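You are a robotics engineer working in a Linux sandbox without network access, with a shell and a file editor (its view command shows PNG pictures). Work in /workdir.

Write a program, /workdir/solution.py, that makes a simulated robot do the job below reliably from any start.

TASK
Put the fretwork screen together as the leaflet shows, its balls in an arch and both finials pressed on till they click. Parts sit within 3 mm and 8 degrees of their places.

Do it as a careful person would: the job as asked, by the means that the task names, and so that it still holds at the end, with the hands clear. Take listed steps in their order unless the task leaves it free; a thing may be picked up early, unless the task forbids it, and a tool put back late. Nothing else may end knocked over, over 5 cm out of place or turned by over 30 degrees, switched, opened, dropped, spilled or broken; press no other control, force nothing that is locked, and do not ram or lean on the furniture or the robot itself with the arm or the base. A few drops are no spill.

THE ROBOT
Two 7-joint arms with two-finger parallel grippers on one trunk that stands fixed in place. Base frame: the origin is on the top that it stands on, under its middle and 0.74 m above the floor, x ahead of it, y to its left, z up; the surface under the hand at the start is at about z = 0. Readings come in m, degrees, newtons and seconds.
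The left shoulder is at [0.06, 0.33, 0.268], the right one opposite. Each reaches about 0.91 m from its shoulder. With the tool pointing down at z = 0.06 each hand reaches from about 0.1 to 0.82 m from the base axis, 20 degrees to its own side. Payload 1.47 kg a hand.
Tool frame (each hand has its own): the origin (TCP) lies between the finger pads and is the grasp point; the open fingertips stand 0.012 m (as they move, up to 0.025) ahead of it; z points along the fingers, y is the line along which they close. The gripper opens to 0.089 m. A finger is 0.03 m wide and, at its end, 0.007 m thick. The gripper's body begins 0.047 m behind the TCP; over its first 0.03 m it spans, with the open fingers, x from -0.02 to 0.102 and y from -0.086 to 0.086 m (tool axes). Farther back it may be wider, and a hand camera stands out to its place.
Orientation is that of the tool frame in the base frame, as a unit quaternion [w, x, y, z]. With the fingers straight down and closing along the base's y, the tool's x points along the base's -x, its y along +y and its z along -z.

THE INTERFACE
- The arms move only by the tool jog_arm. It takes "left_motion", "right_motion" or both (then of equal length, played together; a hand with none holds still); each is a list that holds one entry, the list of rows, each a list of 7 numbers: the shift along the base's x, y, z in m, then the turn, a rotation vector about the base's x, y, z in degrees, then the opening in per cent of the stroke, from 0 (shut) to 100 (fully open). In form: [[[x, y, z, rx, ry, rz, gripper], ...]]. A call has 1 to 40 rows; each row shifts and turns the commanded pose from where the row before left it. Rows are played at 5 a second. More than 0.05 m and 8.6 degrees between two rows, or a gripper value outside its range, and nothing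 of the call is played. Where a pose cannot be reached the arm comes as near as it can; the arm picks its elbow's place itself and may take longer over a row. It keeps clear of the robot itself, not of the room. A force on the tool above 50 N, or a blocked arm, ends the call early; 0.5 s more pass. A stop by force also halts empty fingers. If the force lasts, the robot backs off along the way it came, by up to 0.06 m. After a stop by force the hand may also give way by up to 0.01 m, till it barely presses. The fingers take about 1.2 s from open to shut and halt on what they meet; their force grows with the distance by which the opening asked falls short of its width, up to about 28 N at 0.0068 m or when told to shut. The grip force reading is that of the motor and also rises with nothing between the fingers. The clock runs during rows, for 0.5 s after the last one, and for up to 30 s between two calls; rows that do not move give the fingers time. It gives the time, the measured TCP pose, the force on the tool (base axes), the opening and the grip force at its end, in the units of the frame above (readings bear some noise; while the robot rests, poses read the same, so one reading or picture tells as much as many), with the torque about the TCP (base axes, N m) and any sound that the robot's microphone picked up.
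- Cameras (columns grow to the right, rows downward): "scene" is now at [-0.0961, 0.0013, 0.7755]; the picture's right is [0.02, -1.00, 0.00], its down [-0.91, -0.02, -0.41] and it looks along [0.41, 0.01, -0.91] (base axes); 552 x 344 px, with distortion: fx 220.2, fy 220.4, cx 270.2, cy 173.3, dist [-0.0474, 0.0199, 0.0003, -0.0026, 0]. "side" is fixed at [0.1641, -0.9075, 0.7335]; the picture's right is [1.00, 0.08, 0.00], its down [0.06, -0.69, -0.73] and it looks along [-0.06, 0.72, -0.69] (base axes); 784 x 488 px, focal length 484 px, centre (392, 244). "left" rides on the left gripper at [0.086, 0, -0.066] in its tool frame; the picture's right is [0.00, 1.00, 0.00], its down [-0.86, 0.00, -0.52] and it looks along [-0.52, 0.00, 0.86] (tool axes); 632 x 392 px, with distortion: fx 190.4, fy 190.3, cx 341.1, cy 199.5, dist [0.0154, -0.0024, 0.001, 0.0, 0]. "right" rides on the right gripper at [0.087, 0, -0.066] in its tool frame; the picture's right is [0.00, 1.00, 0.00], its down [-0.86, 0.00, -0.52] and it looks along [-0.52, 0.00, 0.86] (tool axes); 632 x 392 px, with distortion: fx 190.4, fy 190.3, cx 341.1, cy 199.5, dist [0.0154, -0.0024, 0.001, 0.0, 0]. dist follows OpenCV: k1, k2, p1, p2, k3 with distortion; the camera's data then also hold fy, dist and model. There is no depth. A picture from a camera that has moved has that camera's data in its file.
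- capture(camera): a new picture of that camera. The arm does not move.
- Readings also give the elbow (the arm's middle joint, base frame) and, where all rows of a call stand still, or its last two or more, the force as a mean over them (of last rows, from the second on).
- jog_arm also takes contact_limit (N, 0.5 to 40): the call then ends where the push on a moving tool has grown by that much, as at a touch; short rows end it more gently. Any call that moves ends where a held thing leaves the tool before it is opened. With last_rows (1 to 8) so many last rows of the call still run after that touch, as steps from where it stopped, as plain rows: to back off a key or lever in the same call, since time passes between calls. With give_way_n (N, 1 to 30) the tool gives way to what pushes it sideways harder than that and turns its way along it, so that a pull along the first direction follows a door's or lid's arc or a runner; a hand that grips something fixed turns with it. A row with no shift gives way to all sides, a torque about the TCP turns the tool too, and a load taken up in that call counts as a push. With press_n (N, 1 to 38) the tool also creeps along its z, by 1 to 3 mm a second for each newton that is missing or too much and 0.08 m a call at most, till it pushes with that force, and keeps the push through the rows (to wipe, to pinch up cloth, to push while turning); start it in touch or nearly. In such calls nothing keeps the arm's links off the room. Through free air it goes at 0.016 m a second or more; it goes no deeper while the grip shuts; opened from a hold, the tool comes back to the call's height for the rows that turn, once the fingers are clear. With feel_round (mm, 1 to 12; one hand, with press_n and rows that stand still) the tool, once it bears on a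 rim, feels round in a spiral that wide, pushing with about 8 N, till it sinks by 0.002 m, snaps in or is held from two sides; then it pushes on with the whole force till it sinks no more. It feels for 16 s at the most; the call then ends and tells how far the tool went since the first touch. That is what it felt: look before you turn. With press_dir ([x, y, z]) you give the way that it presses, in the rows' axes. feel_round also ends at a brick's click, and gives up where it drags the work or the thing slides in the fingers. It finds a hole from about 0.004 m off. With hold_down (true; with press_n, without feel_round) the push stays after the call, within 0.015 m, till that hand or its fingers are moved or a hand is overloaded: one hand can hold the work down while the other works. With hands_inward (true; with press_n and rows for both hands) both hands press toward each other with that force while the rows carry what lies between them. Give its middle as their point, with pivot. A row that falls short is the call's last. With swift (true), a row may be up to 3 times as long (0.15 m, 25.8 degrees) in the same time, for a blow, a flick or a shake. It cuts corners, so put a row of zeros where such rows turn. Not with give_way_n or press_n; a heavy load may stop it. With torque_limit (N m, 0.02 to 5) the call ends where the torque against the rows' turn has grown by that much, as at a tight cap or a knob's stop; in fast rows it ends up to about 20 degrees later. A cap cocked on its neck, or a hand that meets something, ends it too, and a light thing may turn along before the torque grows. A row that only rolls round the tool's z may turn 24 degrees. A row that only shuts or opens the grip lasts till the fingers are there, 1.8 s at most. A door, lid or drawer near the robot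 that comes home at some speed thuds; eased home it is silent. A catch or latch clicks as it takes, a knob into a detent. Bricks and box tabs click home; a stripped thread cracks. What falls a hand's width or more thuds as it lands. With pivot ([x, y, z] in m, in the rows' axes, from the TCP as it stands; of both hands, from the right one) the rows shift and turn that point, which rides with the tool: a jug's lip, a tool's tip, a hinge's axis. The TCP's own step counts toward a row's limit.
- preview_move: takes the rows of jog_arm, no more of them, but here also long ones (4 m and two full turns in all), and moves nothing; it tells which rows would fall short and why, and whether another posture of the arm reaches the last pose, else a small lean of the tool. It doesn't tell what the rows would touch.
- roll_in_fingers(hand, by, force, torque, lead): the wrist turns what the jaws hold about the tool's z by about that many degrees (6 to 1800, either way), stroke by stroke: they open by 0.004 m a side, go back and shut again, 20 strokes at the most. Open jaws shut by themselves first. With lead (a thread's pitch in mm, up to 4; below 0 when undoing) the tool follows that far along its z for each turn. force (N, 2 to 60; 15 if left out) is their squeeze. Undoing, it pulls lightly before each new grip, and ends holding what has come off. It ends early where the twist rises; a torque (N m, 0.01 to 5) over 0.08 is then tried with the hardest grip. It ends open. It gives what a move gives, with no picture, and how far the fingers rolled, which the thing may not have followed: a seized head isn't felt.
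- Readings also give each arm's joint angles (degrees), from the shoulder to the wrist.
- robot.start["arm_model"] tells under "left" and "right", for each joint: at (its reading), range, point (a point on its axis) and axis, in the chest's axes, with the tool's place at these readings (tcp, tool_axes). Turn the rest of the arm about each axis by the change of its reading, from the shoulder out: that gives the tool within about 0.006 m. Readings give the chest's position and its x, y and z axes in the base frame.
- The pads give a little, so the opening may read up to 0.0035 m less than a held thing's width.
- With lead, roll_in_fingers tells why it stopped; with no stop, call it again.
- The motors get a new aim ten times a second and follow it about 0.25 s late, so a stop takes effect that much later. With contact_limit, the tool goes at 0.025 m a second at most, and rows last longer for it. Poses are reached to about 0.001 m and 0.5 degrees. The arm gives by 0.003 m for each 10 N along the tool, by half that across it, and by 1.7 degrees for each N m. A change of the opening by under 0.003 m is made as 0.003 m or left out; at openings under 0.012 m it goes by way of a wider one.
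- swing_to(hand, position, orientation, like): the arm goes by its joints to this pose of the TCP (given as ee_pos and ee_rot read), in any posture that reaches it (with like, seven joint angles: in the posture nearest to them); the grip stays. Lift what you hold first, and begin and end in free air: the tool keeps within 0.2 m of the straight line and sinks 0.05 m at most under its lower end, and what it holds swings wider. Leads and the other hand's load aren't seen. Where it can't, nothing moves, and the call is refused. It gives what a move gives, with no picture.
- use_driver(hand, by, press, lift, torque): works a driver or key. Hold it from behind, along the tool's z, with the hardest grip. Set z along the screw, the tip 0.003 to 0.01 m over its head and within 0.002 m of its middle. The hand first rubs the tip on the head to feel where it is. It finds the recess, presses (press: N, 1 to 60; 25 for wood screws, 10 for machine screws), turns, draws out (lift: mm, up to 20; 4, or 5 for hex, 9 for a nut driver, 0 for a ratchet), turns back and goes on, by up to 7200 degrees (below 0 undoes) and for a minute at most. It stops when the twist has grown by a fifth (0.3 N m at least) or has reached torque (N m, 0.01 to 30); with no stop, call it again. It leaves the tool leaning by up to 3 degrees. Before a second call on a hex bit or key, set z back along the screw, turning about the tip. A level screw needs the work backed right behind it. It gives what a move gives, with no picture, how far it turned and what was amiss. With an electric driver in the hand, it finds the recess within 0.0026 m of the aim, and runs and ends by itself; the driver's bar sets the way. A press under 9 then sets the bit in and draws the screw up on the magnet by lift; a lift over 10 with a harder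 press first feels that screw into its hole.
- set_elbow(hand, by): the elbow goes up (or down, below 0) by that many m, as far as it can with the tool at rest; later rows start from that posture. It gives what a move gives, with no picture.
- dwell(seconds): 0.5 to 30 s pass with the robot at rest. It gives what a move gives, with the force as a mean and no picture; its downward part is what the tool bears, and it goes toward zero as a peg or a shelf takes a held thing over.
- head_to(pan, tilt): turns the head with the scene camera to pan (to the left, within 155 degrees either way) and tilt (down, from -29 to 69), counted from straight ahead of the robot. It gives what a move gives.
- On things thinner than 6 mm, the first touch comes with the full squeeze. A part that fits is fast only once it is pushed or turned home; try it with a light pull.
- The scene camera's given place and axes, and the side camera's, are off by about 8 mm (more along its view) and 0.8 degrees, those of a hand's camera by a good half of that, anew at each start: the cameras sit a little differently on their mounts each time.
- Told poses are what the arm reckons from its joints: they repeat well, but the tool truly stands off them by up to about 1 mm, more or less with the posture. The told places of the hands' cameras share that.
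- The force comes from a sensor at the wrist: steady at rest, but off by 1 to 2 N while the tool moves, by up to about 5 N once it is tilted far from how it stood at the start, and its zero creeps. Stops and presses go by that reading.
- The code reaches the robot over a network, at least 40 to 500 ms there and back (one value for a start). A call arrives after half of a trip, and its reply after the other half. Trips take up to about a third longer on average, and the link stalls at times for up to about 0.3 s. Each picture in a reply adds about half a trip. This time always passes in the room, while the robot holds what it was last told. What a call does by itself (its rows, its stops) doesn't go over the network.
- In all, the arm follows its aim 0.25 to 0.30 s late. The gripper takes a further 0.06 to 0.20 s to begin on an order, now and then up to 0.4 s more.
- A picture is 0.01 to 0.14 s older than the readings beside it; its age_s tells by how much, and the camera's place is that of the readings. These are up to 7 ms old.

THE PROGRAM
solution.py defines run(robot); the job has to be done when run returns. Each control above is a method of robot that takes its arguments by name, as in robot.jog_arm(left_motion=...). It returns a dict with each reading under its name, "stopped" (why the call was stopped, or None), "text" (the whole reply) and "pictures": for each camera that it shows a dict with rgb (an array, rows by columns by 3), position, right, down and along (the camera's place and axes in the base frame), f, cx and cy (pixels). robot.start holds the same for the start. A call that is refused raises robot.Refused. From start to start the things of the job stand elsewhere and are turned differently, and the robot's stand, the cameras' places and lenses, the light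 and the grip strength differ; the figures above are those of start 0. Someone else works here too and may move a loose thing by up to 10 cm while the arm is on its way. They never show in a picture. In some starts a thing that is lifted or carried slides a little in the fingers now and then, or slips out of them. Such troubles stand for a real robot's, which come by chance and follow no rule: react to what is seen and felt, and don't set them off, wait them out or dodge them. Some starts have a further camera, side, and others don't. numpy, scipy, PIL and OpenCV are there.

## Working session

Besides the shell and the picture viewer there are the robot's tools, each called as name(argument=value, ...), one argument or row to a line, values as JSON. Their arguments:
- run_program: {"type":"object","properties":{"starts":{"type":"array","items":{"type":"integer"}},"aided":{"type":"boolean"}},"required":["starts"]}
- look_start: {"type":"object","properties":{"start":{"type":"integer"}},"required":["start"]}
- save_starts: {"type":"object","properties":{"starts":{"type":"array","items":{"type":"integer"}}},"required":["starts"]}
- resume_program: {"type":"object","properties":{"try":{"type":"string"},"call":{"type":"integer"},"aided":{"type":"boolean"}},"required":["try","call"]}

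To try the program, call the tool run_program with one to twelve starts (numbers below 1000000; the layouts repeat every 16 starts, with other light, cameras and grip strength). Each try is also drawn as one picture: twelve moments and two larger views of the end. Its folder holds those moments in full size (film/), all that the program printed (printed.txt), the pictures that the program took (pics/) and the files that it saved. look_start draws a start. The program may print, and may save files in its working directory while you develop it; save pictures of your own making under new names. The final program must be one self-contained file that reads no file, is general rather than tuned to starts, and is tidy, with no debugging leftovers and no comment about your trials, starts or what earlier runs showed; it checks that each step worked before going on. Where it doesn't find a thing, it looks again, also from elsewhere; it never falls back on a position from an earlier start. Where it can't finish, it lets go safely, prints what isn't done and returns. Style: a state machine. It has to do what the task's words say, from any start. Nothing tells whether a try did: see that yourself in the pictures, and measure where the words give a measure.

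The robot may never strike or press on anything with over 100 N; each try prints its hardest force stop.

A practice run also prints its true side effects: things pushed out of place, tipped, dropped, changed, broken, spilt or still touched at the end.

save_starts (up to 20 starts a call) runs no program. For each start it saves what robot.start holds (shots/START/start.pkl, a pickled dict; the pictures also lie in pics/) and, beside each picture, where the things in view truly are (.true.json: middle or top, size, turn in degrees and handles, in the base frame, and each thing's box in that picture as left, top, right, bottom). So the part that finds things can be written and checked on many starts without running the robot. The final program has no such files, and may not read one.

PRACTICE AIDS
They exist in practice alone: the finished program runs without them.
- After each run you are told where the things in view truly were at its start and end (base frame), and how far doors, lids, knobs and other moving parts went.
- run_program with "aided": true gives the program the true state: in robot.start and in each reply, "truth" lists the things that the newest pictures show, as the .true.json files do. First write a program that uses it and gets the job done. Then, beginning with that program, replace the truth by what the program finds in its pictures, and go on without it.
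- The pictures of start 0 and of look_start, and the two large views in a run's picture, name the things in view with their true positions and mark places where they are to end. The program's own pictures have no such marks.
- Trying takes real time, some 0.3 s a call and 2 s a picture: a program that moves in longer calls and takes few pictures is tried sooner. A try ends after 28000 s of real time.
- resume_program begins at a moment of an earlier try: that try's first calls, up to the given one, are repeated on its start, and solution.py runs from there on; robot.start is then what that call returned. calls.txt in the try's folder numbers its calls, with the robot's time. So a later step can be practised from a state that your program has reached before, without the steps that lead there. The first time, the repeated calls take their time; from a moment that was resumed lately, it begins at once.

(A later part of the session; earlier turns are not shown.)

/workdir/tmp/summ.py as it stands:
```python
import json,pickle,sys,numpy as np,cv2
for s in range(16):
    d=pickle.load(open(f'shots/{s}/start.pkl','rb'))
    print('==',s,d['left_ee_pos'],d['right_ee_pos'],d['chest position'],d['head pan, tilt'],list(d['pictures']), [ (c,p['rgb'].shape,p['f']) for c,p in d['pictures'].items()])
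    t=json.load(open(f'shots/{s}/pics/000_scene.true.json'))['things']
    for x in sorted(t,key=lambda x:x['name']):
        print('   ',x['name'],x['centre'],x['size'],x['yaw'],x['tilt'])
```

run_program(
  starts=[1,5],
  aided=true,
)

```text
start 1: the program ran to its end; ended at 1088 s after 730 calls; force stops 0; side effects: none; picture: runs/024_start1/film.png
truly, at the start (base frame, m): low spindle middle [0.284, 0.264, 0.086], turned -98.0 degrees; maple ball middle [0.123, -0.451, 0.016], turned -41.0 degrees; middle spindle middle [0.301, 0.383, 0.086], turned -98.0 degrees; maple ball middle [0.33, -0.292, 0.016], turned -33.0 degrees; high spindle middle [0.275, 0.204, 0.086], turned -98.0 degrees; maple ball middle [0.119, -0.554, 0.016], turned -144.0 degrees; middle spindle middle [0.292, 0.323, 0.086], turned -98.0 degrees; maple ball middle [0.192, -0.578, 0.016], turned 120.0 degrees; low spindle middle [0.362, 0.283, 0.086], turned -98.0 degrees; maple ball middle [0.208, -0.454, 0.028], turned -155.0 degrees; end post middle [0.373, 0.357, 0.095], turned -98.0 degrees; end post middle [0.352, 0.209, 0.095], turned -98.0 degrees; top rail middle [0.275, -0.041, 0.009], turned -94.0 degrees; acorn finial middle [0.145, -0.237, 0.012], turned -88.0 degrees; acorn finial middle [0.347, -0.486, 0.012], turned 169.0 degrees; leaflet middle [0.48, -0.408, 0.133], turned -89.0 degrees
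truly, at the end (base frame, m): low spindle middle [0.19, -0.151, 0.086], turned -131.0 degrees; maple ball middle [0.19, -0.1, 0.094], turned 25.0 degrees; middle spindle middle [0.19, -0.001, 0.086], turned -119.0 degrees; maple ball middle [0.19, -0.05, 0.12], turned 28.0 degrees; high spindle middle [0.191, -0.05, 0.086], turned -82.0 degrees; maple ball middle [0.191, 0.049, 0.068], turned -24.0 degrees; middle spindle middle [0.19, -0.1, 0.086], turned -118.0 degrees; maple ball middle [0.191, -0.151, 0.068], turned -85.0 degrees; low spindle middle [0.19, 0.049, 0.086], turned -130.0 degrees; maple ball middle [0.19, -0.001, 0.094], turned -63.0 degrees; end post middle [0.19, 0.105, 0.095], turned -90.0 degrees; end post middle [0.191, -0.205, 0.095], turned -180.0 degrees; top rail middle [0.19, -0.05, 0.16], turned -90.0 degrees; acorn finial middle [0.19, 0.104, 0.189], turned 121.0 degrees; acorn finial middle [0.191, -0.205, 0.189], turned 127.0 degrees

start 5: the program ran to its end; ended at 1160 s after 755 calls; force stops 0; side effects: none; picture: runs/024_start5/film.png
truly, at the start (base frame, m): low spindle middle [0.249, 0.218, 0.086], turned -101.0 degrees; maple ball middle [0.201, -0.366, 0.02], turned 179.0 degrees; middle spindle middle [0.272, 0.336, 0.086], turned -101.0 degrees; maple ball middle [0.339, -0.418, 0.016], turned 123.0 degrees; high spindle middle [0.238, 0.159, 0.086], turned -101.0 degrees; maple ball middle [0.185, -0.658, 0.016], turned 168.0 degrees; middle spindle middle [0.26, 0.277, 0.086], turned -101.0 degrees; maple ball middle [0.342, -0.482, 0.016], turned 55.0 degrees; low spindle middle [0.328, 0.233, 0.086], turned -101.0 degrees; maple ball middle [0.105, -0.635, 0.016], turned -60.0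 degrees; end post middle [0.342, 0.307, 0.095], turned -101.0 degrees; end post middle [0.314, 0.16, 0.095], turned -101.0 degrees; top rail middle [0.297, -0.111, 0.009], turned -91.0 degrees; acorn finial middle [0.271, -0.671, 0.012], turned -121.0 degrees; acorn finial middle [0.137, -0.551, 0.012], turned 11.0 degrees; peg board middle [0.23, -0.51, 0.011], turned -90.0 degrees
truly, at the end (base frame, m): low spindle middle [0.19, -0.25, 0.086], turned 1.0 degrees; maple ball middle [0.191, -0.15, 0.12], turned 77.0 degrees; middle spindle middle [0.19, -0.1, 0.086], turned -100.0 degrees; maple ball middle [0.19, -0.1, 0.094], turned 130.0 degrees; high spindle middle [0.19, -0.15, 0.086], turned -131.0 degrees; maple ball middle [0.191, -0.249, 0.068], turned -53.0 degrees; middle spindle middle [0.191, -0.2, 0.086], turned -164.0 degrees; maple ball middle [0.19, -0.2, 0.094], turned 73.0 degrees; low spindle middle [0.19, -0.05, 0.086], turned -131.0 degrees; maple ball middle [0.19, -0.049, 0.068], turned 11.0 degrees; end post middle [0.19, 0.005, 0.095], turned -90.0 degrees; end post middle [0.191, -0.305, 0.095], turned -180.0 degrees; top rail middle [0.19, -0.149, 0.16], turned -90.0 degrees; acorn finial middle [0.19, 0.005, 0.189], turned -15.0 degrees; acorn finial middle [0.137, -0.551, 0.012], turned 11.0 degrees
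```

```bash
cd /workdir/dev; python3 summ.py '024_*' | cut -c1-220 | tail -70
```

```text
024_start1 ['The screen is together.'] end 1088.1 | put90 sea103 put132 sea145 put170 sea183 [324 post did not come up] sea337 [362 left hand did not get through: stopped in row 9] sea366 [549 right hand did not get thro
024_start5 ['Not done: finial set in.'] end 1160.2 | RIM115x2 RIM267x4 slid267 RIM267 [557 there is no room to grip finial] sea557 [570 there is no room to grip finial] sea571 [583 there is no room to grip finial] sea584
```

```bash
cd /workdir; cat src/80_job.py
```

```text
# ----------------------------------------------------------------------------- the job

class Job:
    """The state machine: each state is a method that returns the next one."""
    PATIENCE = 15       # setbacks and detours in a row that end the job
    SWEEPS = ((0.36, 40), (0.12, -40), (0.5, -70), (0.0, 70))

    def __init__(self, robot):
        self.bench = Bench()
        self.body = Body(robot, self.bench)
        self.hand = self.body.hands[0]
        self.part = self.plan = None    # the part in work and the plan to take it
        self.seat = None                # its seat; none if it is only to be moved aside
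        self.spots = []                 # places to look at for missing parts
        self.searched = []              # and those that have been looked at
        self.sweeps = list(self.SWEEPS)
        self.setbacks = 0
        self.refusals = 0               # setbacks with the part that is now in the hand

    def run(self):
        state = self.orient
        while state:
            print(f'== {state.__name__} {self.seat and (self.seat.kind, float(self.seat.place[0, 3]))} clock {self.body.readings["clock"]} cpu {time.process_time():.0f} call {len(self.body.robot.log) - sum(entry[0] == "note" for entry in self.body.robot.log) - 1}')  # DEV
            try:
                state = state()
            except (Setback, self.body.robot.Refused) as setback:
                print(f'Setback: {setback}')
                self.setbacks += 1
                state = self.recover
            if state and self.setbacks > self.PATIENCE:
                state = self.finish

    def use(self, hand):
        hand.other.rest()
        self.hand = hand
        return hand

    def hands_for(self, point):
        """Both hands, the one on the point's side first."""
        return sorted(self.body.hands, key=lambda hand: abs(hand.arm.shoulder[1] - point[1]))

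    def looks(self, hand, viewpoints):
        """Pictures from those of some viewpoints that the hand gets to."""
        views = []
        self.use(hand).grip(STROKE)
        for viewpoint in viewpoints:
            try:
                views.append(hand.look_at(*viewpoint))
            except Setback as setback:
                print(f'A view is left out: {setback}')
        return views

    # --- getting to know the table

    def note_edges(self, views, margin):
        """Note the walls, with as much of a margin as leaves the arms where they are."""
        spheres = np.vstack([hand.spheres() for hand in self.body.hands])
        self.bench.edges = [(edge, wall, min(margin, -(apply(inverse(edge), spheres[:, :3])[:, 0] + spheres[:, 3]).max() - 0.01))
                            for edge, wall in table_edges(views)]

    def orient(self):
        """Fold the arms out of the way and find the walls, the leaflet and the jig with the head."""
        body, bench = self.body, self.bench
        views = {camera: body.view(camera, body.robot.start['pictures'][camera]) for camera in ('scene', 'left', 'right')}
        self.note_edges([view for camera, view in views.items() if body.whites[camera][0][1] > 300], 0.025)
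        for hand in body.hands:
            hand.move(shifted(hand.T, Z * max(0.33 - hand.T[2, 3], 0.01)))
        for hand in sorted(body.hands, key=lambda hand: -hand.T[1, 3] * hand.arm.mirror):
            hand.rest()
        body.call('head_to', pan=0, tilt=66)
        overview = body.view('scene')
        self.note_edges([overview], 0.025)
        bench.put('leaflet', leaflet_pose([overview]))
        strips = lattice((-0.1, 0.1, 0.01), (-0.03, 0.031, 0.06), 0.01)
        rails = [T for _, T in plank_poses([overview], 'red', SHAPES['top rail'].high, 2)]
        bench.put('bottom rail', max(rails, key=lambda T: colour_map([overview], 'pale', apply(T, strips)).mean()))
        return self.survey

    def calibrate(self, hand):
        """Look at the bottom rail from four sides; that gives its pose and the true place of the hand's camera."""
        shape, side = SHAPES['bottom rail'], -hand.arm.mirror
        top = self.bench.rail.T[:3, 3] + shape.high * Z
        views = self.looks(hand, [(top + X * 0.03, 0.3, -90 * side, 10), (top, 0.31, 180, 25),
                                  (top, 0.31, 90 * side, 25), (top + X * 0.04, 0.3, 0, -10)])
        T = plank_poses(views, 'red', shape.high, 1, near=top, radius=0.032)[0][1]
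        for reach, wobble in ((0.012, (3, 0.3)), (0.004, (0.5, 0.1))):
            for view in views:
                view.T, view.wobble = view.told @ hand.correction, np.array(wobble)
            fit = Fit(shape, T, views, (8, 8, 0.3, 0.1, 0.1, 3), reach, mount=(5, 5, 5, 0.6, 0.6, 0.6))
            T, hand.correction = fit.T, hand.correction @ fit.mount
        print(f'   calibrated {hand.side} q{fit.quality:.2f} {T[:3, 3].round(4)} {yaw_of(T):.2f}')  # DEV
        self.body.robot.note('correction', hand.side, hand.correction)  # DEV
        if len(views) < 3 or fit.quality < 0.7:
            raise Setback('the bottom rail is not clearly seen')
        hand.rail, hand.wobble = T @ flat_pose(0, 0, 0, 180 * (T[1, 0] < 0)), (0.6, 0.1)
        for view in views:
            view.T, view.wobble = view.told @ hand.correction, np.array(hand.wobble)
        self.bench.put('bottom rail', hand.rail)
        self.bench.put('jig', hand.rail)
        return views

    def sweep(self, hand, x, twist, inner):
        """Pictures of the table on one hand's side."""
        side = -hand.arm.mirror
        end = self.bench.edges[1 if side > 0 else 2][0][1, 3]
        stations = np.linspace(self.bench.rail.T[1, 3] + side * inner, end - side * 0.14, 3)
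        return self.looks(hand, [(np.array([x, y, 0.02]), 0.34, side * yaw + twist, 8) for y, yaw in zip(stations, (130, 180, -150))])

    def survey(self):
        """Find everything on the table."""
        bench, views = self.bench, []
        for hand in self.body.hands[::-1]:
            views += self.calibrate(hand) + self.sweep(hand, 0.25, 0, 0.2)
        places = upright_places(views, bench.ground(), 7, bench.screens())
        if len(places):
            middle = np.median(places, 0) * [1, 1, 0] + 0.085 * Z
            views += self.looks(self.hands_for(middle)[0], [(middle, 0.29, yaw, 35) for yaw in (130, 175, -145)])
        self.note_edges(views, 0)
        bench.put('leaflet', leaflet_pose(views, bench.of_kind('leaflet')[0].T[:2, 3], (0.045, 0.04), 0.003))
        self.spots = bench.review(views)
        bench.surveyed = True
        self.body.robot.note('surveyed')  # DEV
        return self.choose

    def search(self):
        """Look for missing parts: round the places where they may be, then all over the table."""
        bench = self.bench
        if self.spots:
            spot = self.spots.pop(0) * [1, 1, 0] + 0.03 * Z
            views = self.looks(self.hands_for(spot)[0], [(spot, 0.25, yaw, 35) for yaw in (70, 180, -70)])
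            self.searched.append(spot)
            self.note_spots(bench.review(views, spot, 0.25))
        else:
            x, twist = self.sweeps.pop(0)
            hands = [self.hand, self.hand.other]
            self.note_spots(bench.review([view for hand in hands for view in self.sweep(hand, x, twist, 0.08)]))
        if not bench.wanted(*PART_KINDS):
            self.spots = []
        return self.choose

    def note_spots(self, spots):
        for spot in spots:
            if all(np.linalg.norm((spot - other)[:2]) > 0.03 for other in self.searched + self.spots):
                self.spots.append(spot)

    def lose(self, part, spot):
        """Forget where a part is, and set about finding it."""
        if part in self.bench.things:
            self.bench.things.remove(part)
        if part.seat:
            part.seat.part = None
        self.part, self.spots, self.searched, self.sweeps = None, [spot], [], list(self.SWEEPS)

    # --- building

    def goal_at(self, hand, seat):
        poses = [hand.rail @ seat.place @ flat_pose(0, 0, 0, yaw) for yaw in range(0, 360, PINCHES[seat.kind].spin)]
        return Goal(poses, seat.entry, *((seat.entry - 0.028, False) if seat.kind == 'ball' else (0.009, True)))

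    def assign(self, part, seat):
        """Find a hand that can take a part, and bring it to the seat if there is one."""
        for tight, hand in itertools.product((False, True), self.hands_for(part.middle)):
            self.plan = plan(hand, part, seat and self.goal_at(hand, seat), tight=tight)
            if self.plan:
                self.part, self.seat, self.refusals = part, seat, 0
                return self.use(hand)
        return None

    def stays_in_reach(self, part):
        return any(plan(hand, part, extra=self.bench.finished_screen()) for hand in self.hands_for(part.middle))

    def choose(self):
        """Pick the next seat in the leaflet's order and a part for it.

        Parts that the growing screen would put out of reach are moved aside first."""
        bench, self.part = self.bench, None
        self.body.robot.note('bench', [(t.kind, t.T, t.seat and bench.seats.index(t.seat)) for t in bench.things], bench.edges)  # DEV
        if bench.wanted(*PART_KINDS) and (self.spots or self.sweeps):
            return self.search
        for part in bench.loose('top rail', *SMALL_PARTS):
            if not part.stays_in_reach:
                part.stays_in_reach = True
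                if not self.stays_in_reach(part) and self.assign(part, None):
                    return self.fetch
        empty = [seat for seat in bench.seats if seat.part is None]
        empty = [seat for seat in empty if seat.step == empty[0].step]
        parts = sorted(bench.loose(*{seat.kind for seat in empty}),
                       key=lambda part: (part.tilt < 20, np.linalg.norm(part.middle - bench.rail.middle)))
        if not parts:
            return self.finish
        for part in parts:
            seat = max((seat for seat in empty if seat.kind == part.kind),
                       key=lambda seat: (seat.place[2, 3], np.linalg.norm(apply(bench.rail.T, seat.place[:3, 3]) - part.middle)))
            if self.assign(part, seat):
                return self.fetch
        if any(self.assign(part, None) for part in parts + bench.neighbours(parts[0])):
            return self.fetch
        self.part = parts[self.setbacks % len(parts)]
        return self.free

    def free(self):
        """Push a part that leaves no room for the fingers out into the open."""
        part = self.part
        for hand in self.hands_for(part.middle) * (not part.stands_in_hole):
            ways = followable(hand, ways_to_shove(hand, part), hand.work_space(0), 9)[0]
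            if ways:
                shove(self.use(hand), part, ways)
                self.setbacks += 1
                self.lose(part, part.middle)
                return self.choose
        raise Setback(f'there is no room to grip the {part.kind}')

    def fetch(self):
        take(self.hand, self.part, *self.plan)
        return self.place if self.seat else self.put_aside

    def locate(self, view):
        """The pose that the part is to have, as this close view shows its seat."""
        hand, seat, view = self.hand, self.seat, view.rigid()
        held = hand.part.shape.solids(view.tool @ hand.hold)
        rail = Fit(SHAPES['bottom rail'], hand.rail, [view], (1.5, 1.5, 0.7, 0.2, 0.2, 0.4), 0.004,
                   self.bench.screens([self.bench.rail]) + held)
        print(f'   rail q{rail.quality:.2f} n{rail.seen} moved {1000 * (rail.T - hand.rail)[:3, 3].round(4)} turned {turn_between(hand.rail, rail.T).round(2)}')  # DEV
        self.body.robot.note('fit', 'rail', 'bottom rail', rail.T)  # DEV
        return (rail.T if rail.quality > 0.4 else hand.rail) @ seat.place

    def place(self):
        snaps = self.body.snaps
        set_down(self.hand, self.goal_at(self.hand, self.seat), self.locate)
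        self.seat.part, self.part.seat = self.part, self.seat
        self.seat.home = self.seat.kind != 'finial' or self.body.snaps > snaps
        return self.check

    def sits(self, seat, views):
        """Whether the views show the seat's part within a few millimetres of its place."""
        part = seat.part
        part.T = spun(self.hand.rail @ seat.place, part.T, part.kind)
        fit = Fit(part.shape, part.T, [view.rigid() for view in views], (1.5, 1.5, 2, 1, 1, 1), 0.004, self.bench.screens([part]))
        print(f'   check {part.kind} q{fit.quality:.2f} n{fit.seen} off {1000 * (apply(fit.T, part.shape.middle) - part.middle).round(4)}')  # DEV
        self.body.robot.note('fit', 'check', part.kind, fit.T)  # DEV
        return fit.quality > 0.4 and np.linalg.norm(apply(fit.T, part.shape.middle) - part.middle) < 0.005

    def check(self):
        """See that the part sits in its seat; a doubtful picture is followed by others from both sides."""
        seat, hand = self.seat, self.hand
        sides = [(self.part.middle, 0.2, yaw, 50) for yaw in (180, 150, 0, -150)]
        if not self.sits(seat, [hand.look()]) and not any(self.sits(seat, self.looks(hand, [side])) for side in sides):
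            self.lose(self.part, self.part.middle)
            raise Setback(f'the {seat.kind} is not in its seat')
        if not seat.home:
            return self.press
        self.setbacks = 0
        return self.choose

    def press(self):
        press_home(self.hand, self.part)
        self.seat.home = True
        return self.check

    def put_aside(self):
        """Set the held part down in the open, or else where it came from, to be taken anew."""
        hand, part, self.seat = self.hand, self.part, None
        space = hand.work_space(hand.pinch.width)
        goal = Goal([part.T], TENON * part.stands_in_hole, 0.009, part.stands_in_hole)
        for T in () if part.stands_in_hole else self.bench.free_places(part):
            middle = apply(T, part.shape.middle) * [1, 1, 0]
            spins = range(0, 360, 180 if part.kind in (*UPRIGHTS, 'top rail') else 30)
            option = Goal([flat_pose(*middle, yaw) @ shifted(T, -middle) for yaw in spins], 0, 0.009, False)
            if followable(hand, ways_to_set(hand, part, hand.hold, hand.pinch, option), space, 3)[0] and self.stays_in_reach(Thing(part.kind, T)):
                goal = option
                break
        print('   aside', part.kind, part.T[:3, 3].round(3), '->', goal.poses[0][:3, 3].round(3))  # DEV
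        set_down(hand, goal)
        self.setbacks += 1
        self.lose(part, part.middle)
        return self.choose

    # --- trouble and the end

    def recover(self):
        """Draw back from a setback and take up the job where that has left it."""
        hand, part = self.hand, self.part
        if hand.attempt is not None:
            hand.failures.append(hand.attempt)
            hand.attempt = None
        if hand.part:
            hand.play([np.zeros(6)] * 4)
            if not has_hold(hand):
                hand.part = None
                self.lose(part, apply(hand.T @ hand.hold, part.shape.middle))
        elif part and not part.seat:
            self.lose(part, part.middle)
        if hand.way_out:
            hand.draw_back()
        elif self.setbacks > 1:
            hand.back_off()
        if not self.bench.surveyed:
            return self.orient
        if hand.part:
            self.refusals += 1
            return self.place if self.seat and self.refusals < 3 else self.put_aside
        return self.check if self.part else self.choose

    def finish(self):
        """Let go safely, take the hands away and tell what is not done."""
        for hand in (self.hand, self.hand.other):
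            try:
                hand.draw_back()
                if hand.part:
                    hand.jog(shifted(hand.T, -Z * hand.T[2, 3]), pace=0.005, contact_limit=3)
                    hand.way_out, hand.part = (backed(hand.T, STANDOFF), hand.gap + LET_GO), None
                    hand.draw_back()
                hand.rest()
            except (Setback, self.body.robot.Refused) as setback:
                print(f'Setback: {setback}')
        undone = [f'{seat.kind} {"pressed home" if seat.part else "set in"}' for seat in self.bench.seats if not (seat.part and seat.home)]
        print(f'Not done: {", ".join(undone)}.' if undone else 'The screen is together.')


def run(robot):
    Job(robot).run()
```

```bash
cd /workdir/dev; python3 summ.py '024_*' | cut -c1-1200; cat ../src/70_handling.py
```

```text
024_start1 ['The screen is together.'] end 1088.1 | put90 sea103 put132 sea145 put170 sea183 [324 post did not come up] sea337 [362 left hand did not get through: stopped in row 9] sea366 [549 right hand did not get through: stopped in row ] sea552 [592 top rail is no longer where it was] sea599 
024_start5 ['Not done: finial set in.'] end 1160.2 | RIM115x2 RIM267x4 slid267 RIM267 [557 there is no room to grip finial] sea557 [570 there is no room to grip finial] sea571 [583 there is no room to grip finial] sea584 [596 there is no room to grip finial] sea597 [609 there is no room to grip finial] sea610 ...35


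# ----------------------------------------------------------------------------- taking and setting down

# width: between the pads; height: of the pinch over the part's foot; insets: of the pinch from the
# fingertips, the best first; spin: the turns about its axis after which the part looks the same;
# side: how far from the middle of the pads towards their corner
Pinch = collections.namedtuple('Pinch', 'width height insets spin side', defaults=[0])
PINCHES = {**dict.fromkeys(SHOULDERS, Pinch(0.012, 0.128, (0.017, 0.011, 0.005), 15)),
           'post': Pinch(0.028, 0.13, (0.018, 0.011), 90),
           'ball': Pinch(0.035, 0.016, (0.01, 0.006), 15),
           'finial': Pinch(0.026, 0.018, (0.009, 0.006), 15),
           'top rail': Pinch(0.036, 0.009, (0.006, 0.0035), 180)}

# line: the tool's poses before, at and after the act; hold: the part's pose in the tool frame
Way = collections.namedtuple('Way', 'cost line hold pinch opening')

# ways: to take a part; bend: of the wrist till the part is let go
Plan = collections.namedtuple('Plan', 'ways bend')

# poses: of the part, all as good; entry: as for a seat; leeway: how far above the pose it may be let go;
# snug: whether it has to be worked in
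Goal = collections.namedtuple('Goal', 'poses entry leeway snug')

STANDOFF = 0.06
TIGHT = 0.0015          # the least clearance of the fingers
LET_GO = 0.014          # how far the fingers open to let go
TOUCH = 5.0             # the force that counts as a touch
NUDGE = 14.0            # the force that leads a part along a chamfer
FIRM = 45.0             # the hardest push on a finial


def backed(T, length):
    return T @ pose(-Z * length)


def crowding(gaps):
    return 8000 * np.maximum(0.012 - gaps, 0)


def line_gaps(space, lines):
    lines = np.asarray(lines)
    return space.tool_gaps(lines.reshape(-1, 4, 4)).reshape(lines.shape[:2]).min(1)


def rare_pinches(kind):
    """Pinches for a part that leaves no room for the usual one."""
    usual = PINCHES[kind]
    if kind in SHOULDERS:
        shoulder = SHOULDERS[kind] / 1000
        return ([Pinch(0.012, height, (0.003,) if side else (0.006, 0.004, 0.0025), 15, side)
                 for height in np.arange(0.146, shoulder + 0.016, -0.018) for side in (0, -0.01, 0.01)]
                + [Pinch(0.019, height, (0.007, 0.004), 15) for height in np.arange(0.033, shoulder, 0.02)])
    if kind == 'post':
        return [Pinch(0.028, height, (0.011, 0.006), 90, side) for height in (0.13, 0.1, 0.07, 0.04) for side in (0, -0.008, 0.008)]
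    return [usual._replace(spin=7.5) if kind in SMALL_PARTS else usual]


@functools.cache
def holds(pinch):
    """All ways to make a pinch across a part's axis: the tool's poses in the part's frame."""
    return np.array([pose(Z * pinch.height, tool_axes(spin, lean)) @ pose((pinch.side, 0, inset - finger_reach(pinch.width)))
                     for lean in range(-90, 91, 15) for spin in np.arange(0, 360, pinch.spin) for inset in pinch.insets])


def frames(part):
    """The poses that stand for the part as it lies; a ball's bore has two ends."""
    if PINCHES[part.kind].spin > 15:
        return [part.T]
    axes = [part.T[:3, 2]] + [-part.T[:3, 2]] * (part.kind == 'ball')
    return [part.shape.centred(part.middle, axis, X if abs(axis[2]) > 0.97 else Z) for axis in axes]


def awkwardness(hand, part, T, hold):
    """What speaks against a grip, given as the tool's pose and the part's in the tool frame.

    A small part is best seen along its bore, and a long one best held from its top with its foot in sight."""
    eye, cost = hand.mount[:3, 3], 1.5 * angle(T[:3, 2], -Z) + hand.grudge(T)
    if part.kind in SMALL_PARTS:
        return cost + 150 * np.linalg.norm(np.cross(unit(apply(hold, part.shape.middle) - eye), hold[:3, 2]))
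    return cost + angle(hold[:3, 2], -Z) + 5 * max(angle(hold[:3, 3] - eye, hand.mount[:3, 2]) - 35, 0) * (part.kind in UPRIGHTS)


def ways_to_take(hand, part, pinch, spares, extra=()):
    """The grips with a pinch that the gripper has room for, with its fingers wider by one of the spares."""
    tools = holds(pinch)
    grips = np.concatenate([frame @ tools for frame in frames(part)])
    chosen = np.flatnonzero(grips[:, 2, 2] < -0.45)
    if len(chosen):
        chosen = chosen[hand.work_space(pinch.width + spares[-1], (), extra).tool_gaps(grips[chosen]) > TIGHT]
    if not len(chosen):
        return []
    lift = TENON + 0.016 if part.kind in UPRIGHTS else 0.03
    lines_in = [[backed(T, back) for back in np.linspace(0, STANDOFF, 5)] for T in grips[chosen]]
    lifts = line_gaps(hand.work_space(pinch.width, [part], extra), [[shifted(T, Z * up) for up in (lift / 2, lift)] for T in grips[chosen]])
    ways, done = [], np.zeros(len(chosen), bool)
    for squeeze, spare in enumerate(spares):
        roomy = hand.work_space(pinch.width + spare, [part] + hand.bench.of_kind('board'), extra)
        roomy.solids = roomy.solids[1:]
        costs = 50 * squeeze + crowding(line_gaps(roomy, lines_in))
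        fits = ~done & (np.minimum(lifts, line_gaps(hand.work_space(pinch.width + spare, (), extra), lines_in)) > TIGHT)
        done |= fits & (costs < 50)
        for i in np.flatnonzero(fits):
            T, hold, rank = lines_in[i][0], inverse(tools[chosen[i] % len(tools)]), chosen[i] % len(pinch.insets)
            cost = costs[i] + awkwardness(hand, part, T, hold) + 40 * rank + 15000 * abs(pinch.side)
            ways.append(Way(cost, [lines_in[i][-1], T, shifted(T, Z * lift)], hold, pinch, pinch.width + spare))
    return ways


def clutter(hand, part, T, hold):
    """The share of a held part that its camera sees against things of the same colour."""
    eye = (T @ hand.mount)[:3, 3]
    points = apply(T @ hold, np.outer(np.linspace(0, 1, 8), part.shape.high * Z))
    alike = [solid for thing in hand.bench.things if thing.shape.colour == part.shape.colour and thing is not part
             for solid in thing.shape.solids(thing.T, 0.004)]
    return hidden(eye, points + 0.25 * unit(points - eye), alike).mean()


def ways_to_set(hand, part, hold, pinch, goal):
    """The ways to bring a held part down to a goal and to leave it there."""
    spaces = [hand.work_space(gap, [part]) for gap in (pinch.width, pinch.width + LET_GO)]
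    hover = 0.06 if part.kind in UPRIGHTS else 0.02
    heights, ways = np.arange(0, goal.entry + hover + 0.004, 0.004), []
    for T in goal.poses:
        tools = [shifted(T @ inverse(hold), Z * height) for height in heights]
        gaps = np.min([space.tool_gaps(tools) for space in spaces], 0)
        lowest = max(np.flatnonzero(gaps < (0.004 if goal.entry else 0)), default=-1) + 1
        if lowest < len(heights) and heights[lowest] < goal.leeway - 0.004:
            away = [backed(tools[lowest], back) for back in np.linspace(0, STANDOFF, 5)]
            if spaces[1].tool_gaps(away).min() > 0:
                cost = 1500 * heights[lowest] + crowding(gaps[min(lowest + 2, len(gaps) - 1):].min()) + hand.grudge(tools[lowest])
                cost += 250 * clutter(hand, part, tools[-1], hold) if part.kind in UPRIGHTS else 0
                ways.append(Way(cost, [tools[-1], tools[lowest], away[-1]], hold, pinch, pinch.width + LET_GO))
    return ways


def alike(a, b):
    return np.linalg.norm(turn_between(a.line[1], b.line[1])) < 20


def followable(hand, ways, space, count, surcharge=lambda way: 0):
    """Some good and unlike ways that the arm can follow, with the cost of its best and of what comes after."""
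    tried, good, least = [], [], np.inf
    for way in sorted(ways, key=lambda way: way.cost):
        if len(tried) >= 40 or len(good) >= count or (len(good) >= count / 3 and way.cost > least):
            break
        if not any(alike(way, other) for other in tried) and np.isfinite(surcharge(way)):
            tried.append(way)
            for strain, _ in space.postures_for(way.line, REST * hand.arm.signs)[:1]:
                good.append(way._replace(cost=way.cost + surcharge(way)))
                least = min(least, good[-1].cost + 0.5 * strain)
    return good, least


def plan(hand, part, goal=None, extra=(), tight=False):
    """The grips on a part that the arm can make and with which it can then reach the goal, or None.

    tight: whether rare pinches and a narrow opening have to do."""
    pinches, spares = (rare_pinches(part.kind), (0.022, 0.011, 0.006)) if tight else ([PINCHES[part.kind]], (0.022, 0.011))
    grips = [way for pinch in pinches if not (goal and pinch.side) for way in ways_to_take(hand, part, pinch, spares, extra)]
    for bend in (1, -1):
        space, onward = hand.work_space(pinches[0].width, [part], extra, bend), {}

        def cost_of_setting(way):
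            style = tuple(way.hold[:3, 2:].round(3).flat)
            if goal and style not in onward:
                onward[style] = followable(hand, ways_to_set(hand, part, way.hold, way.pinch, goal), space, 3)[1]
            return onward.get(style, 0)
        ways = followable(hand, grips, space, 12, cost_of_setting)[0]
        if ways:
            return Plan(ways, bend)
    return None


def spun(T, now, kind):
    """Of the poses that are as good as T for a part, the one nearest to its pose now."""
    if PINCHES[kind].spin <= 15:
        return axis_pose(T[:3, 3], T[:3, 2], now[:3, 0])
    return min((T @ flat_pose(0, 0, 0, yaw) for yaw in range(0, 360, PINCHES[kind].spin)),
               key=lambda other: np.linalg.norm(turn_between(now, other)))


def sight(hand, part, views):
    """Measure a part anew just before it is gripped."""
    fit = hand.bench.fit(part, [view.rigid() for view in views], 4 if len(views) == 1 else 2)
    print(f'   sight {part.kind} q{fit.quality:.2f} n{fit.seen} moved {1000 * (apply(fit.T, part.shape.middle) - part.middle).round(4)} turned {turn_between(part.T, fit.T).round(1)}')  # DEV
    hand.body.robot.note('fit', 'sight', part.kind, fit.T)  # DEV
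    if fit.quality < 0.4:
        raise Setback(f'the {part.kind} is no longer where it was')
    if part.kind == 'top rail' and len(views) == 1:     # its holes look alike, so go by its ends too
        ends = plank_poses(views, 'red', part.shape.high, 1, hand.bench.screens([part]), part.middle, 0.11)[0][1]
        print('   ends', (ends - fit.T)[:2, 3].round(3))  # DEV
        if distance(ends, fit.T) > 0.03:
            raise Setback('the top rail is no longer where it was')
    middle = apply(fit.T, part.shape.middle)
    if part.kind == 'ball' and angle(true_bore(views, middle, fit.T[:3, 2]), fit.T[:3, 2]) > 1:
        raise Setback('the ball does not lie as it seemed to')
    part.T = fit.T
    if part.kind in SMALL_PARTS and part.tilt < 12:
        part.T = part.shape.centred(middle, Z * np.sign(part.T[2, 2]), part.T[:3, 0])


def has_hold(hand):
    return -0.0045 < hand.gap - hand.pinch.width < 0.003


def off_the_table(T, gap):
    """A pose of the tool, raised as far as its fingertips need."""
    spheres = moved_spheres(T, gripper_spheres(gap))
    return shifted(T, Z * max(0.001 - (spheres[:, 2] - spheres[:, 3]).min(), 0))


def take(hand, part, ways, bend):
    """Grip a part and lift it."""
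    hand.grip(ways[0].opening)
    way = ways[hand.go([(way.cost, way.line) for way in ways], hand.work_space(ways[0].opening, [part], bend=bend))]
    print(f'   take {part.kind} {hand.side} lean {angle(way.hold[:3, 2], -Z):.0f} pinch {way.pinch[:2]} at {apply(way.hold, Z * way.pinch.height).round(3)} cost {way.cost:.0f} opening {way.opening:.3f} z {way.line[1][:3, 2].round(2)} yaw {yaw_of(way.line[1]):.0f} q {hand.posture.round()}')  # DEV
    hand.attempt, hand.way_out, hand.pinch = way.line[1], (way.line[0], way.opening), way.pinch
    hand.grip(way.opening)
    part.T, views = way.line[1] @ way.hold, [hand.steady_look()]
    sight(hand, part, views)
    grip = off_the_table(part.T @ inverse(way.hold), way.pinch.width)
    if hand.jog(backed(grip, STANDOFF - 0.008), grip, pace=0.005, settle=1, contact_limit=TOUCH):
        raise Setback(f'something is in the way of the {part.kind}')
    sight(hand, part, views + [hand.look()])
    grip = off_the_table(part.T @ inverse(way.hold), way.pinch.width)
    hand.trim(grip, 0.0008)
    if distance(hand.T, grip) > 0.003:
        raise Setback(f'the hand does not get to the {part.kind}')
    hand.grip(0)
    if not has_hold(hand):
        raise Setback(f'the fingers closed to {hand.gap:.4f} m on the {part.kind}')
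    hold, height = inverse(hand.T) @ part.T, way.pinch.height
    axis, point = unit(hold[:3, 2] * [1, 0, 1]), apply(hold, Z * height) * [1, 0, 1]
    stop = hand.jog(shifted(hand.T, way.line[2][:3, 3] - way.line[1][:3, 3]), pace=0.005, settle=2, contact_limit=NUDGE)
    hand.way_out = (backed(hand.T, 0.03), way.opening)
    if stop or not has_hold(hand):
        raise Setback(f'the {part.kind} did not come up')
    hand.part, hand.hold, hand.way_out = part, axis_pose(point - axis * height, axis, hold[:3, 0] * [1, 0, 1]), None
    hand.bench.things.remove(part)


def measure_hold(hand, view):
    """See how the part sits in the fingers; that it has slid or tipped has to show plainly to be believed."""
    if not has_hold(hand):
        raise Setback(f'the {hand.part.kind} has left the fingers')
    part, view = hand.part, view.rigid(view.tool)
    pivot = apply(hand.hold, Z * hand.pinch.height)
    spread = (1.0, 0.7, 1.0) + {'ball': (4, 4, 4), 'finial': (3, 5, 3)}.get(part.kind, (0.4, 1.2, 0.4))
    fit = Fit(part.shape, hand.hold, [view], spread, 0.004, pivot=pivot)
    first = fit.quality  # DEV
    if part.kind in SMALL_PARTS:
        least, changes = fit.quality + 0.1, [(length * way, 0) for length in (0.004, 0.009) for way in ring(8)[:, [0, 2, 1]]]
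    else:
        least = fit.quality + (0.12 if fit.quality < 0.4 else 0.25)
        changes = itertools.product(np.outer((0, 4, 8, 12, -4, -9, -15), view.tool[2, :3]) * [-0.001, 0, -0.001], (0, -6, 6, -14, 14))
    for slide, tip in changes:
        T = pose(pivot + slide, turn(Y * tip)) @ shifted(hand.hold, -pivot)
        other = Fit(part.shape, T, [view], np.multiply(spread, (2, 1, 2, 1, 2, 1)), 0.004, pivot=pivot + slide)
        if other.quality > max(least, 0.35):
            fit, least = other, other.quality
    print(f'   hold {part.kind} q{first:.2f} {"SLID" * bool(first != fit.quality)} q{fit.quality:.2f} n{fit.seen} gap {hand.gap:.4f} moved {1000 * (apply(fit.T, Z * hand.pinch.height) - pivot).round(4)} turned {turn_between(hand.hold, fit.T).round(1)}')  # DEV
    hand.body.robot.note('fit', 'hold', part.kind, view.tool @ fit.T, view.tool @ hand.hold)  # DEV
    if fit.quality > 0.35:
        hand.hold = fit.T


def line_up(hand, goal, locate):
    """Bring the held part over its goal; returns the tool's pose with the part there, and how far above it to let go."""
    part, space = hand.part, hand.work_space(hand.pinch.width)
    for _ in range(4):
        ways = followable(hand, ways_to_set(hand, part, hand.hold, hand.pinch, goal), space, 9)[0]
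        way = ways[hand.go([(way.cost, way.line) for way in ways], space)]
        hand.attempt, target = way.line[1], way.line[1] @ way.hold
        drop = target[2, 3] - goal.poses[0][2, 3]
        print(f'   set {part.kind} cost {way.cost:.0f} drop {drop:.3f} tool z {way.line[1][:3, 2].round(2)} x {way.line[1][:3, 0].round(2)} q {hand.posture.round()}')  # DEV
        view = hand.steady_look()
        measure_hold(hand, view)
        if part.kind == 'ball' and locate:      # it may have rolled between the pads
            middle = apply(hand.hold, part.shape.middle)
            hand.hold = part.shape.centred(middle, true_bore([view.rigid(view.tool)], middle, hand.hold[:3, 2]), hand.hold[:3, 0])
        target = spun(locate(view), target, part.kind) if locate else shifted(target, -Z * drop)
        tool = target @ inverse(hand.hold)
        if distance(shifted(tool, Z * drop), way.line[1]) < 0.008 and np.linalg.norm(turn_between(tool, way.line[1])) < 6:
            return tool, drop
    raise Setback(f'the {part.kind} does not stay put in the fingers')


def lower(hand, height, snug):
    """Lower the tool to a height or a touch; a snug part that stops early is eased round its hole and then pushed."""
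    hand.jog(shifted(hand.T, Z * (height - hand.T[2, 3])), pace=0.002, contact_limit=TOUCH)
    print(f'   touch: short {hand.T[2, 3] - height:.4f} force {hand.reading("wrist_force")}')  # DEV
    if snug and hand.T[2, 3] > height + 0.009:
        spiral = np.r_[np.linspace(0, 0.003, 24), 0][:, None] * heading(45 * np.arange(25))
        hand.play(np.hstack([np.diff(spiral, axis=0), np.zeros((24, 3))]), press_n=6, press_dir=[0, 0, -1])
        print(f'   eased: short {hand.T[2, 3] - height:.4f} force {hand.reading("wrist_force")}')  # DEV
    if snug and height + 0.001 < hand.T[2, 3] < height + 0.019:
        hand.jog(shifted(hand.T, Z * (height - hand.T[2, 3])), pace=0.002, contact_limit=NUDGE - TOUCH)


def set_down(hand, goal, locate=None):
    """Bring the held part to a goal and leave it there; locate gives the goal's pose from a close view.

    Where the part meets a rim it is lifted and measured again, and then also tried a little to each side."""
    part = hand.part
    for ahead, aside in np.array([(0, 0), (0, 0), (2.5, 0), (-2.5, 0), (0, 2.5), (0, -2.5)]) / 1000:
        tool, drop = line_up(hand, goal, locate)
        tool, hand.way_out = shifted(tool, ahead * np.cross(tool[:3, 1], Z) + aside * tool[:3, 1]), (hand.T, None)
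        above = shifted(tool, Z * (goal.entry + 0.006))
        hand.move(shifted(above, Z * 0.008), above, pace=0.008, settle=1)
        hand.trim(above)
        lower(hand, tool[2, 3] + (drop if drop > 0.001 else -0.002), goal.snug)
        print(f'   lowered: short {hand.T[2, 3] - tool[2, 3] - drop:.4f} lateral {1000 * (hand.T - tool)[:2, 3].round(4)} force {hand.reading("wrist_force")}')  # DEV
        target = tool @ hand.hold
        measure_hold(hand, hand.steady_look())
        miss = (hand.T @ hand.hold - target)[:3, 3]
        print(f'   miss {1000 * miss.round(4)}')  # DEV
        if miss[2] < goal.leeway and (np.linalg.norm(miss[:2]) < 0.009 or not goal.entry):
            break
        print('   RIM')  # DEV
        hand.draw_back()
    else:
        raise Setback(f'the {part.kind} does not go into its place')
    opening = hand.pinch.width + LET_GO
    hand.grip(opening)
    part.T, hand.part, hand.way_out = target, None, (backed(hand.T, STANDOFF), opening)
    hand.bench.things.append(part)
    hand.draw_back()


def ways_to_shove(hand, part):
    """Strokes of the shut fingers that push a part towards the open; each way's hold is where the part ends."""
    spheres, fingers, ways = moved_spheres(part.T, part.shape.spheres()), gripper_spheres(0), []
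    spaces, bounds = (hand.work_space(0), hand.work_space(0, [part])), hand.bench.solids([part])[1:] + hand.bench.brinks()
    along = part.T[:3, 0 if part.kind == 'top rail' else 2]
    for yaw, length in itertools.product(np.degrees(np.arctan2(along[1], along[0])) + np.arange(0, 360, 30), (0.04, 0.09)):
        way = heading(yaw)
        room = np.array([[clearance(sphere[None, None, :3] + step * way, sphere[3:], bounds)[0] for sphere in spheres]
                         for step in np.linspace(0, length, 5)])
        gain = room[-1].mean() - room[0].mean()
        if gain < 0.002 or room.min() < min(room[0].min(), 0) - 0.003:
            continue
        tilts = [0 * X] + [tilt * heading(yaw + side) for tilt in (25, 45) for side in (0, 90, 180)]
        offsets = (0, -0.05, 0.05) if part.kind in UPRIGHTS and abs(along @ way) < 0.7 else (0,)
        for tilt, spin, height, offset in itertools.product(tilts, range(0, 360, 90), (-0.005, 0.0055), offsets):
            T = backed(pose(part.middle + offset * along, turn(tilt) @ tool_axes(yaw + spin)), finger_reach(0))
            tips = moved_spheres(T, fingers)
            rise = Z * (part.middle[2] + height - (tips[:, 2] - tips[:, 3]).min())
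            apart, reach = tips[:, None, :3] + rise - spheres[:, :3], tips[:, 3:] + spheres[:, 3] + 0.003
            overlap = reach ** 2 - (np.cross(apart, way) ** 2).sum(-1)
            start = shifted(T, rise - way * (apart @ way + np.sqrt(np.abs(overlap)))[overlap > 0].max(initial=0))
            line = [backed(start, STANDOFF), start, shifted(start, way * length)]
            gap = min(space.tool_gaps(line_through(leg)).min() for space, leg in zip(spaces, (line[:2], line[1:])))
            if gap > TIGHT:
                cost = 8000 * (FAR - gain) + 600 * (length + abs(offset)) + np.linalg.norm(tilt) + 4000 * height + crowding(gap) / 2 + hand.grudge(start)
                ways.append(Way(cost, line, shifted(part.T, way * length), None, 0))
    return ways


def shove(hand, part, ways):
    """Push a part along the table with the shut fingers."""
    hand.grip(0)
    way = ways[hand.go([(way.cost, way.line) for way in ways], hand.work_space(0))]
    print(f'   shove {part.kind} {hand.side} cost {way.cost:.0f} from {part.middle.round(3)} by {(way.hold - part.T)[:3, 3].round(3)} z {way.line[1][:3, 2].round(2)}')  # DEV
    hand.attempt, hand.way_out = way.line[1], (way.line[0], None)
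    if hand.jog(way.line[1], pace=0.005, settle=1, contact_limit=TOUCH):
        raise Setback(f'something is in the way beside the {part.kind}')
    hand.jog(way.line[2], pace=0.003, settle=1, contact_limit=TOUCH)
    part.T, hand.way_out = way.hold, (backed(hand.T, STANDOFF), None)
    hand.draw_back()


def press_home(hand, finial):
    """Press a finial down with the tips of the shut fingers till it clicks."""
    hand.grip(0)
    reach, snaps = finger_reach(0), hand.body.snaps
    touches = [pose(apply(finial.T, finial.shape.high * Z) + Z * reach, tool_axes(yaw)) for yaw in range(0, 360, 30)]
    space = hand.work_space(0, [finial])
    lines = [[backed(T, 0.04), backed(T, -0.008)] for T in touches]
    choices = [(crowding(gap) + hand.grudge(line[1]), line) for line, gap in zip(lines, line_gaps(space, lines)) if gap > TIGHT]
    above, hand.attempt = choices[hand.go(choices, space)][1]
    fit = Fit(finial.shape, finial.T, [hand.steady_look().rigid()], (1.5, 1.5, 2, 2, 2, 1), 0.004, pivot=finial.T[:3, 3])
    print(f'   press: q{fit.quality:.2f} moved {1000 * (fit.T - finial.T)[:3, 3].round(4)}')  # DEV
    hand.body.robot.note('fit', 'press', 'finial', fit.T)  # DEV
    touch = pose(apply(fit.T if fit.quality > 0.4 else finial.T, finial.shape.high * Z) + Z * reach, above[:3, :3])
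    hand.way_out = (above, None)
    hand.move(backed(touch, 0.01), pace=0.008, settle=1)
    hand.trim(backed(touch, 0.01))
    hand.jog(backed(touch, -0.005), pace=0.0015, contact_limit=TOUCH)
    rest = hand.reading('wrist_force')[2]
    for _ in range(30):
        print(f'   pressing {hand.T[2, 3] - reach:.4f}', hand.reading('wrist_force'))  # DEV
        if (hand.body.snaps > snaps or hand.reading('wrist_force')[2] - rest > FIRM or hand.T[2, 3] < touch[2, 3] - 0.007
                or hand.play([-0.002 * np.r_[Z, 0, 0, 0]])):
            break
    hand.draw_back()
    if hand.body.snaps == snaps:
        raise Setback('the finial has not clicked')
```

```bash
cd /workdir/dev; grep -n "Setback" ../runs/024_start1/out.txt; python3 st.py 024_start1 324 22 2>&1 | cut -c1-250 | head -40;  python3 st.py 024_start1 362 14 2>&1 | cut -c1-250 | head -20; python3 st.py 024_start1 549 14 2>&1 | cut -c1-250 | head -20;python3 st.py 024_start1 592 14 2>&1 | cut -c1-250 | head -20; cat st.py calls.py
```

```text
190:Setback: the post did not come up
204:Setback: the left hand did not get through: stopped in row 9 (left hand): the held thing left the tool; the commanded pose is now the measured one
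328:Setback: the right hand did not get through: stopped in row 14 (right hand): the held thing left the tool; the commanded pose is now the measured one
358:Setback: the top rail is no longer where it was
== fetch ('post', -0.155) clock 479.4 cpu 65 call 324
 take post left lean 15 pinch (0.028, 0.13) at [0. 0. 0.007] cost 122 opening 0.050 z [-0.26 0.03 -0.97] yaw -8 q [17. -13. 3. 133. 4. 74. 10.]
 sight post q0.89 n115 moved [0.3 0.6 -0.1] turned [0.1 -0. 0.4]
 sight post q0.85 n229 moved [0. 0.2 -0.3] turned [0. -0.1 -0.4]
 stopped: stopped in row 9 (left hand): the force on the tool changed by as much as was asked; the commanded pose now lies on the row's line, as far along as the tool got [0.3553 0.2073 0.18
Setback: the post did not come up
== place ('post', -0.155) clock 531.1 cpu 67 call 362
 stopped: stopped in row 9 (left hand): the held thing left the tool; the commanded pose is now the measured one [0.2924 -0.0153 0.1968] [0.2 0.4 -0.3]
Setback: the left hand did not get through: stopped in row 9 (left hand): the held thing left the tool; the commanded pose is now the measured one
== place ('ball', -0.1) clock 836.5 cpu 89 call 549
 stopped: stopped in row 14 (right hand): the held thing left the tool; the commanded pose is now the measured one [0.3024 -0.2417 0.088] [0.5 0.6 0.]
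Setback: the right hand did not get through: stopped in row 14 (right hand): the held thing left the tool; the commanded pose is now the measured one
== fetch ('top rail', 0.0) clock 907.5 cpu 95 call 592
 take top rail left lean 0 pinch (0.036, 0.009) at [0. 0. 0.018] cost 46 opening 0.058 z [0. -0. -1.] yaw -94 q [11. 16. 26. 124. -11. 42. -49.]
 sight top rail q0.31 n198 moved [1.6 -2.5 -0.] turned [-0. 0. -1.6]
Setback: the top rail is no longer where it was
"""lines of a state: python3 dev/st.py 022_start0 170 [maxlines] [nstates]"""
import sys,re
L=open('/workdir/runs/%s/out.txt'%sys.argv[1]).read().split('\n'); n=int(sys.argv[3]) if len(sys.argv)>3 else 30; k=int(sys.argv[4]) if len(sys.argv)>4 else 1
i=[j for j,l in enumerate(L) if l.startswith('==') and l.endswith('call '+sys.argv[2])][-1]; out=[]
for l in L[i:]:
    if l.startswith('=='):
        k-=1
        if k<0: break
    out.append(re.sub(r' +',' ',l.replace('np.float64','')).replace('[ ','[').replace(' ]',']')[:190])
print('\n'.join(out[:n]))
"""python3 dev/calls.py 022_start0 334 339"""
from viz import *
import re
log=[x for x in loadlog('/workdir/runs/'+sys.argv[1]) if x[0]!='note']
for i in range(int(sys.argv[2]),int(sys.argv[3])+1):
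    n,kw,r=log[i]
    if n=='capture': print(i,'cap'); continue
    s=kw.get('hand') or ('left' if 'left_motion' in kw else 'right')
    rows=np.array(kw[s+'_motion'][0]) if n=='jog_arm' else None
    what='%d rows sum %s g%.0f %s'%(len(rows),rows[:,:6].sum(0).round(4),rows[-1,6],{k:v for k,v in kw.items() if 'motion' not in k}) if rows is not None else 'to %s like %s'%(np.round(kw.get('position',0),3),np.round(kw.get('like',0)))
    if isinstance(r,str): print(i,n,s,what,'REFUSED',r[:150]); continue
    m=re.search(r'\((row \d+: [^)]*)\)',r['text'])
    print(re.sub(' +',' ','%d %s %s %s -> %s gap %s F %s q %s %s %s %s'%(i,n[:3],s[0],what,r[s+'_ee_pos'],r[s+'_finger_gap'],r[s+'_wrist_force'],np.round(r[s+'_joint angles']).astype(int),(r['stopped'] or '')[:110],m.group(1) if m else '',r.get('heard') or '')).replace('[ ','['))
```

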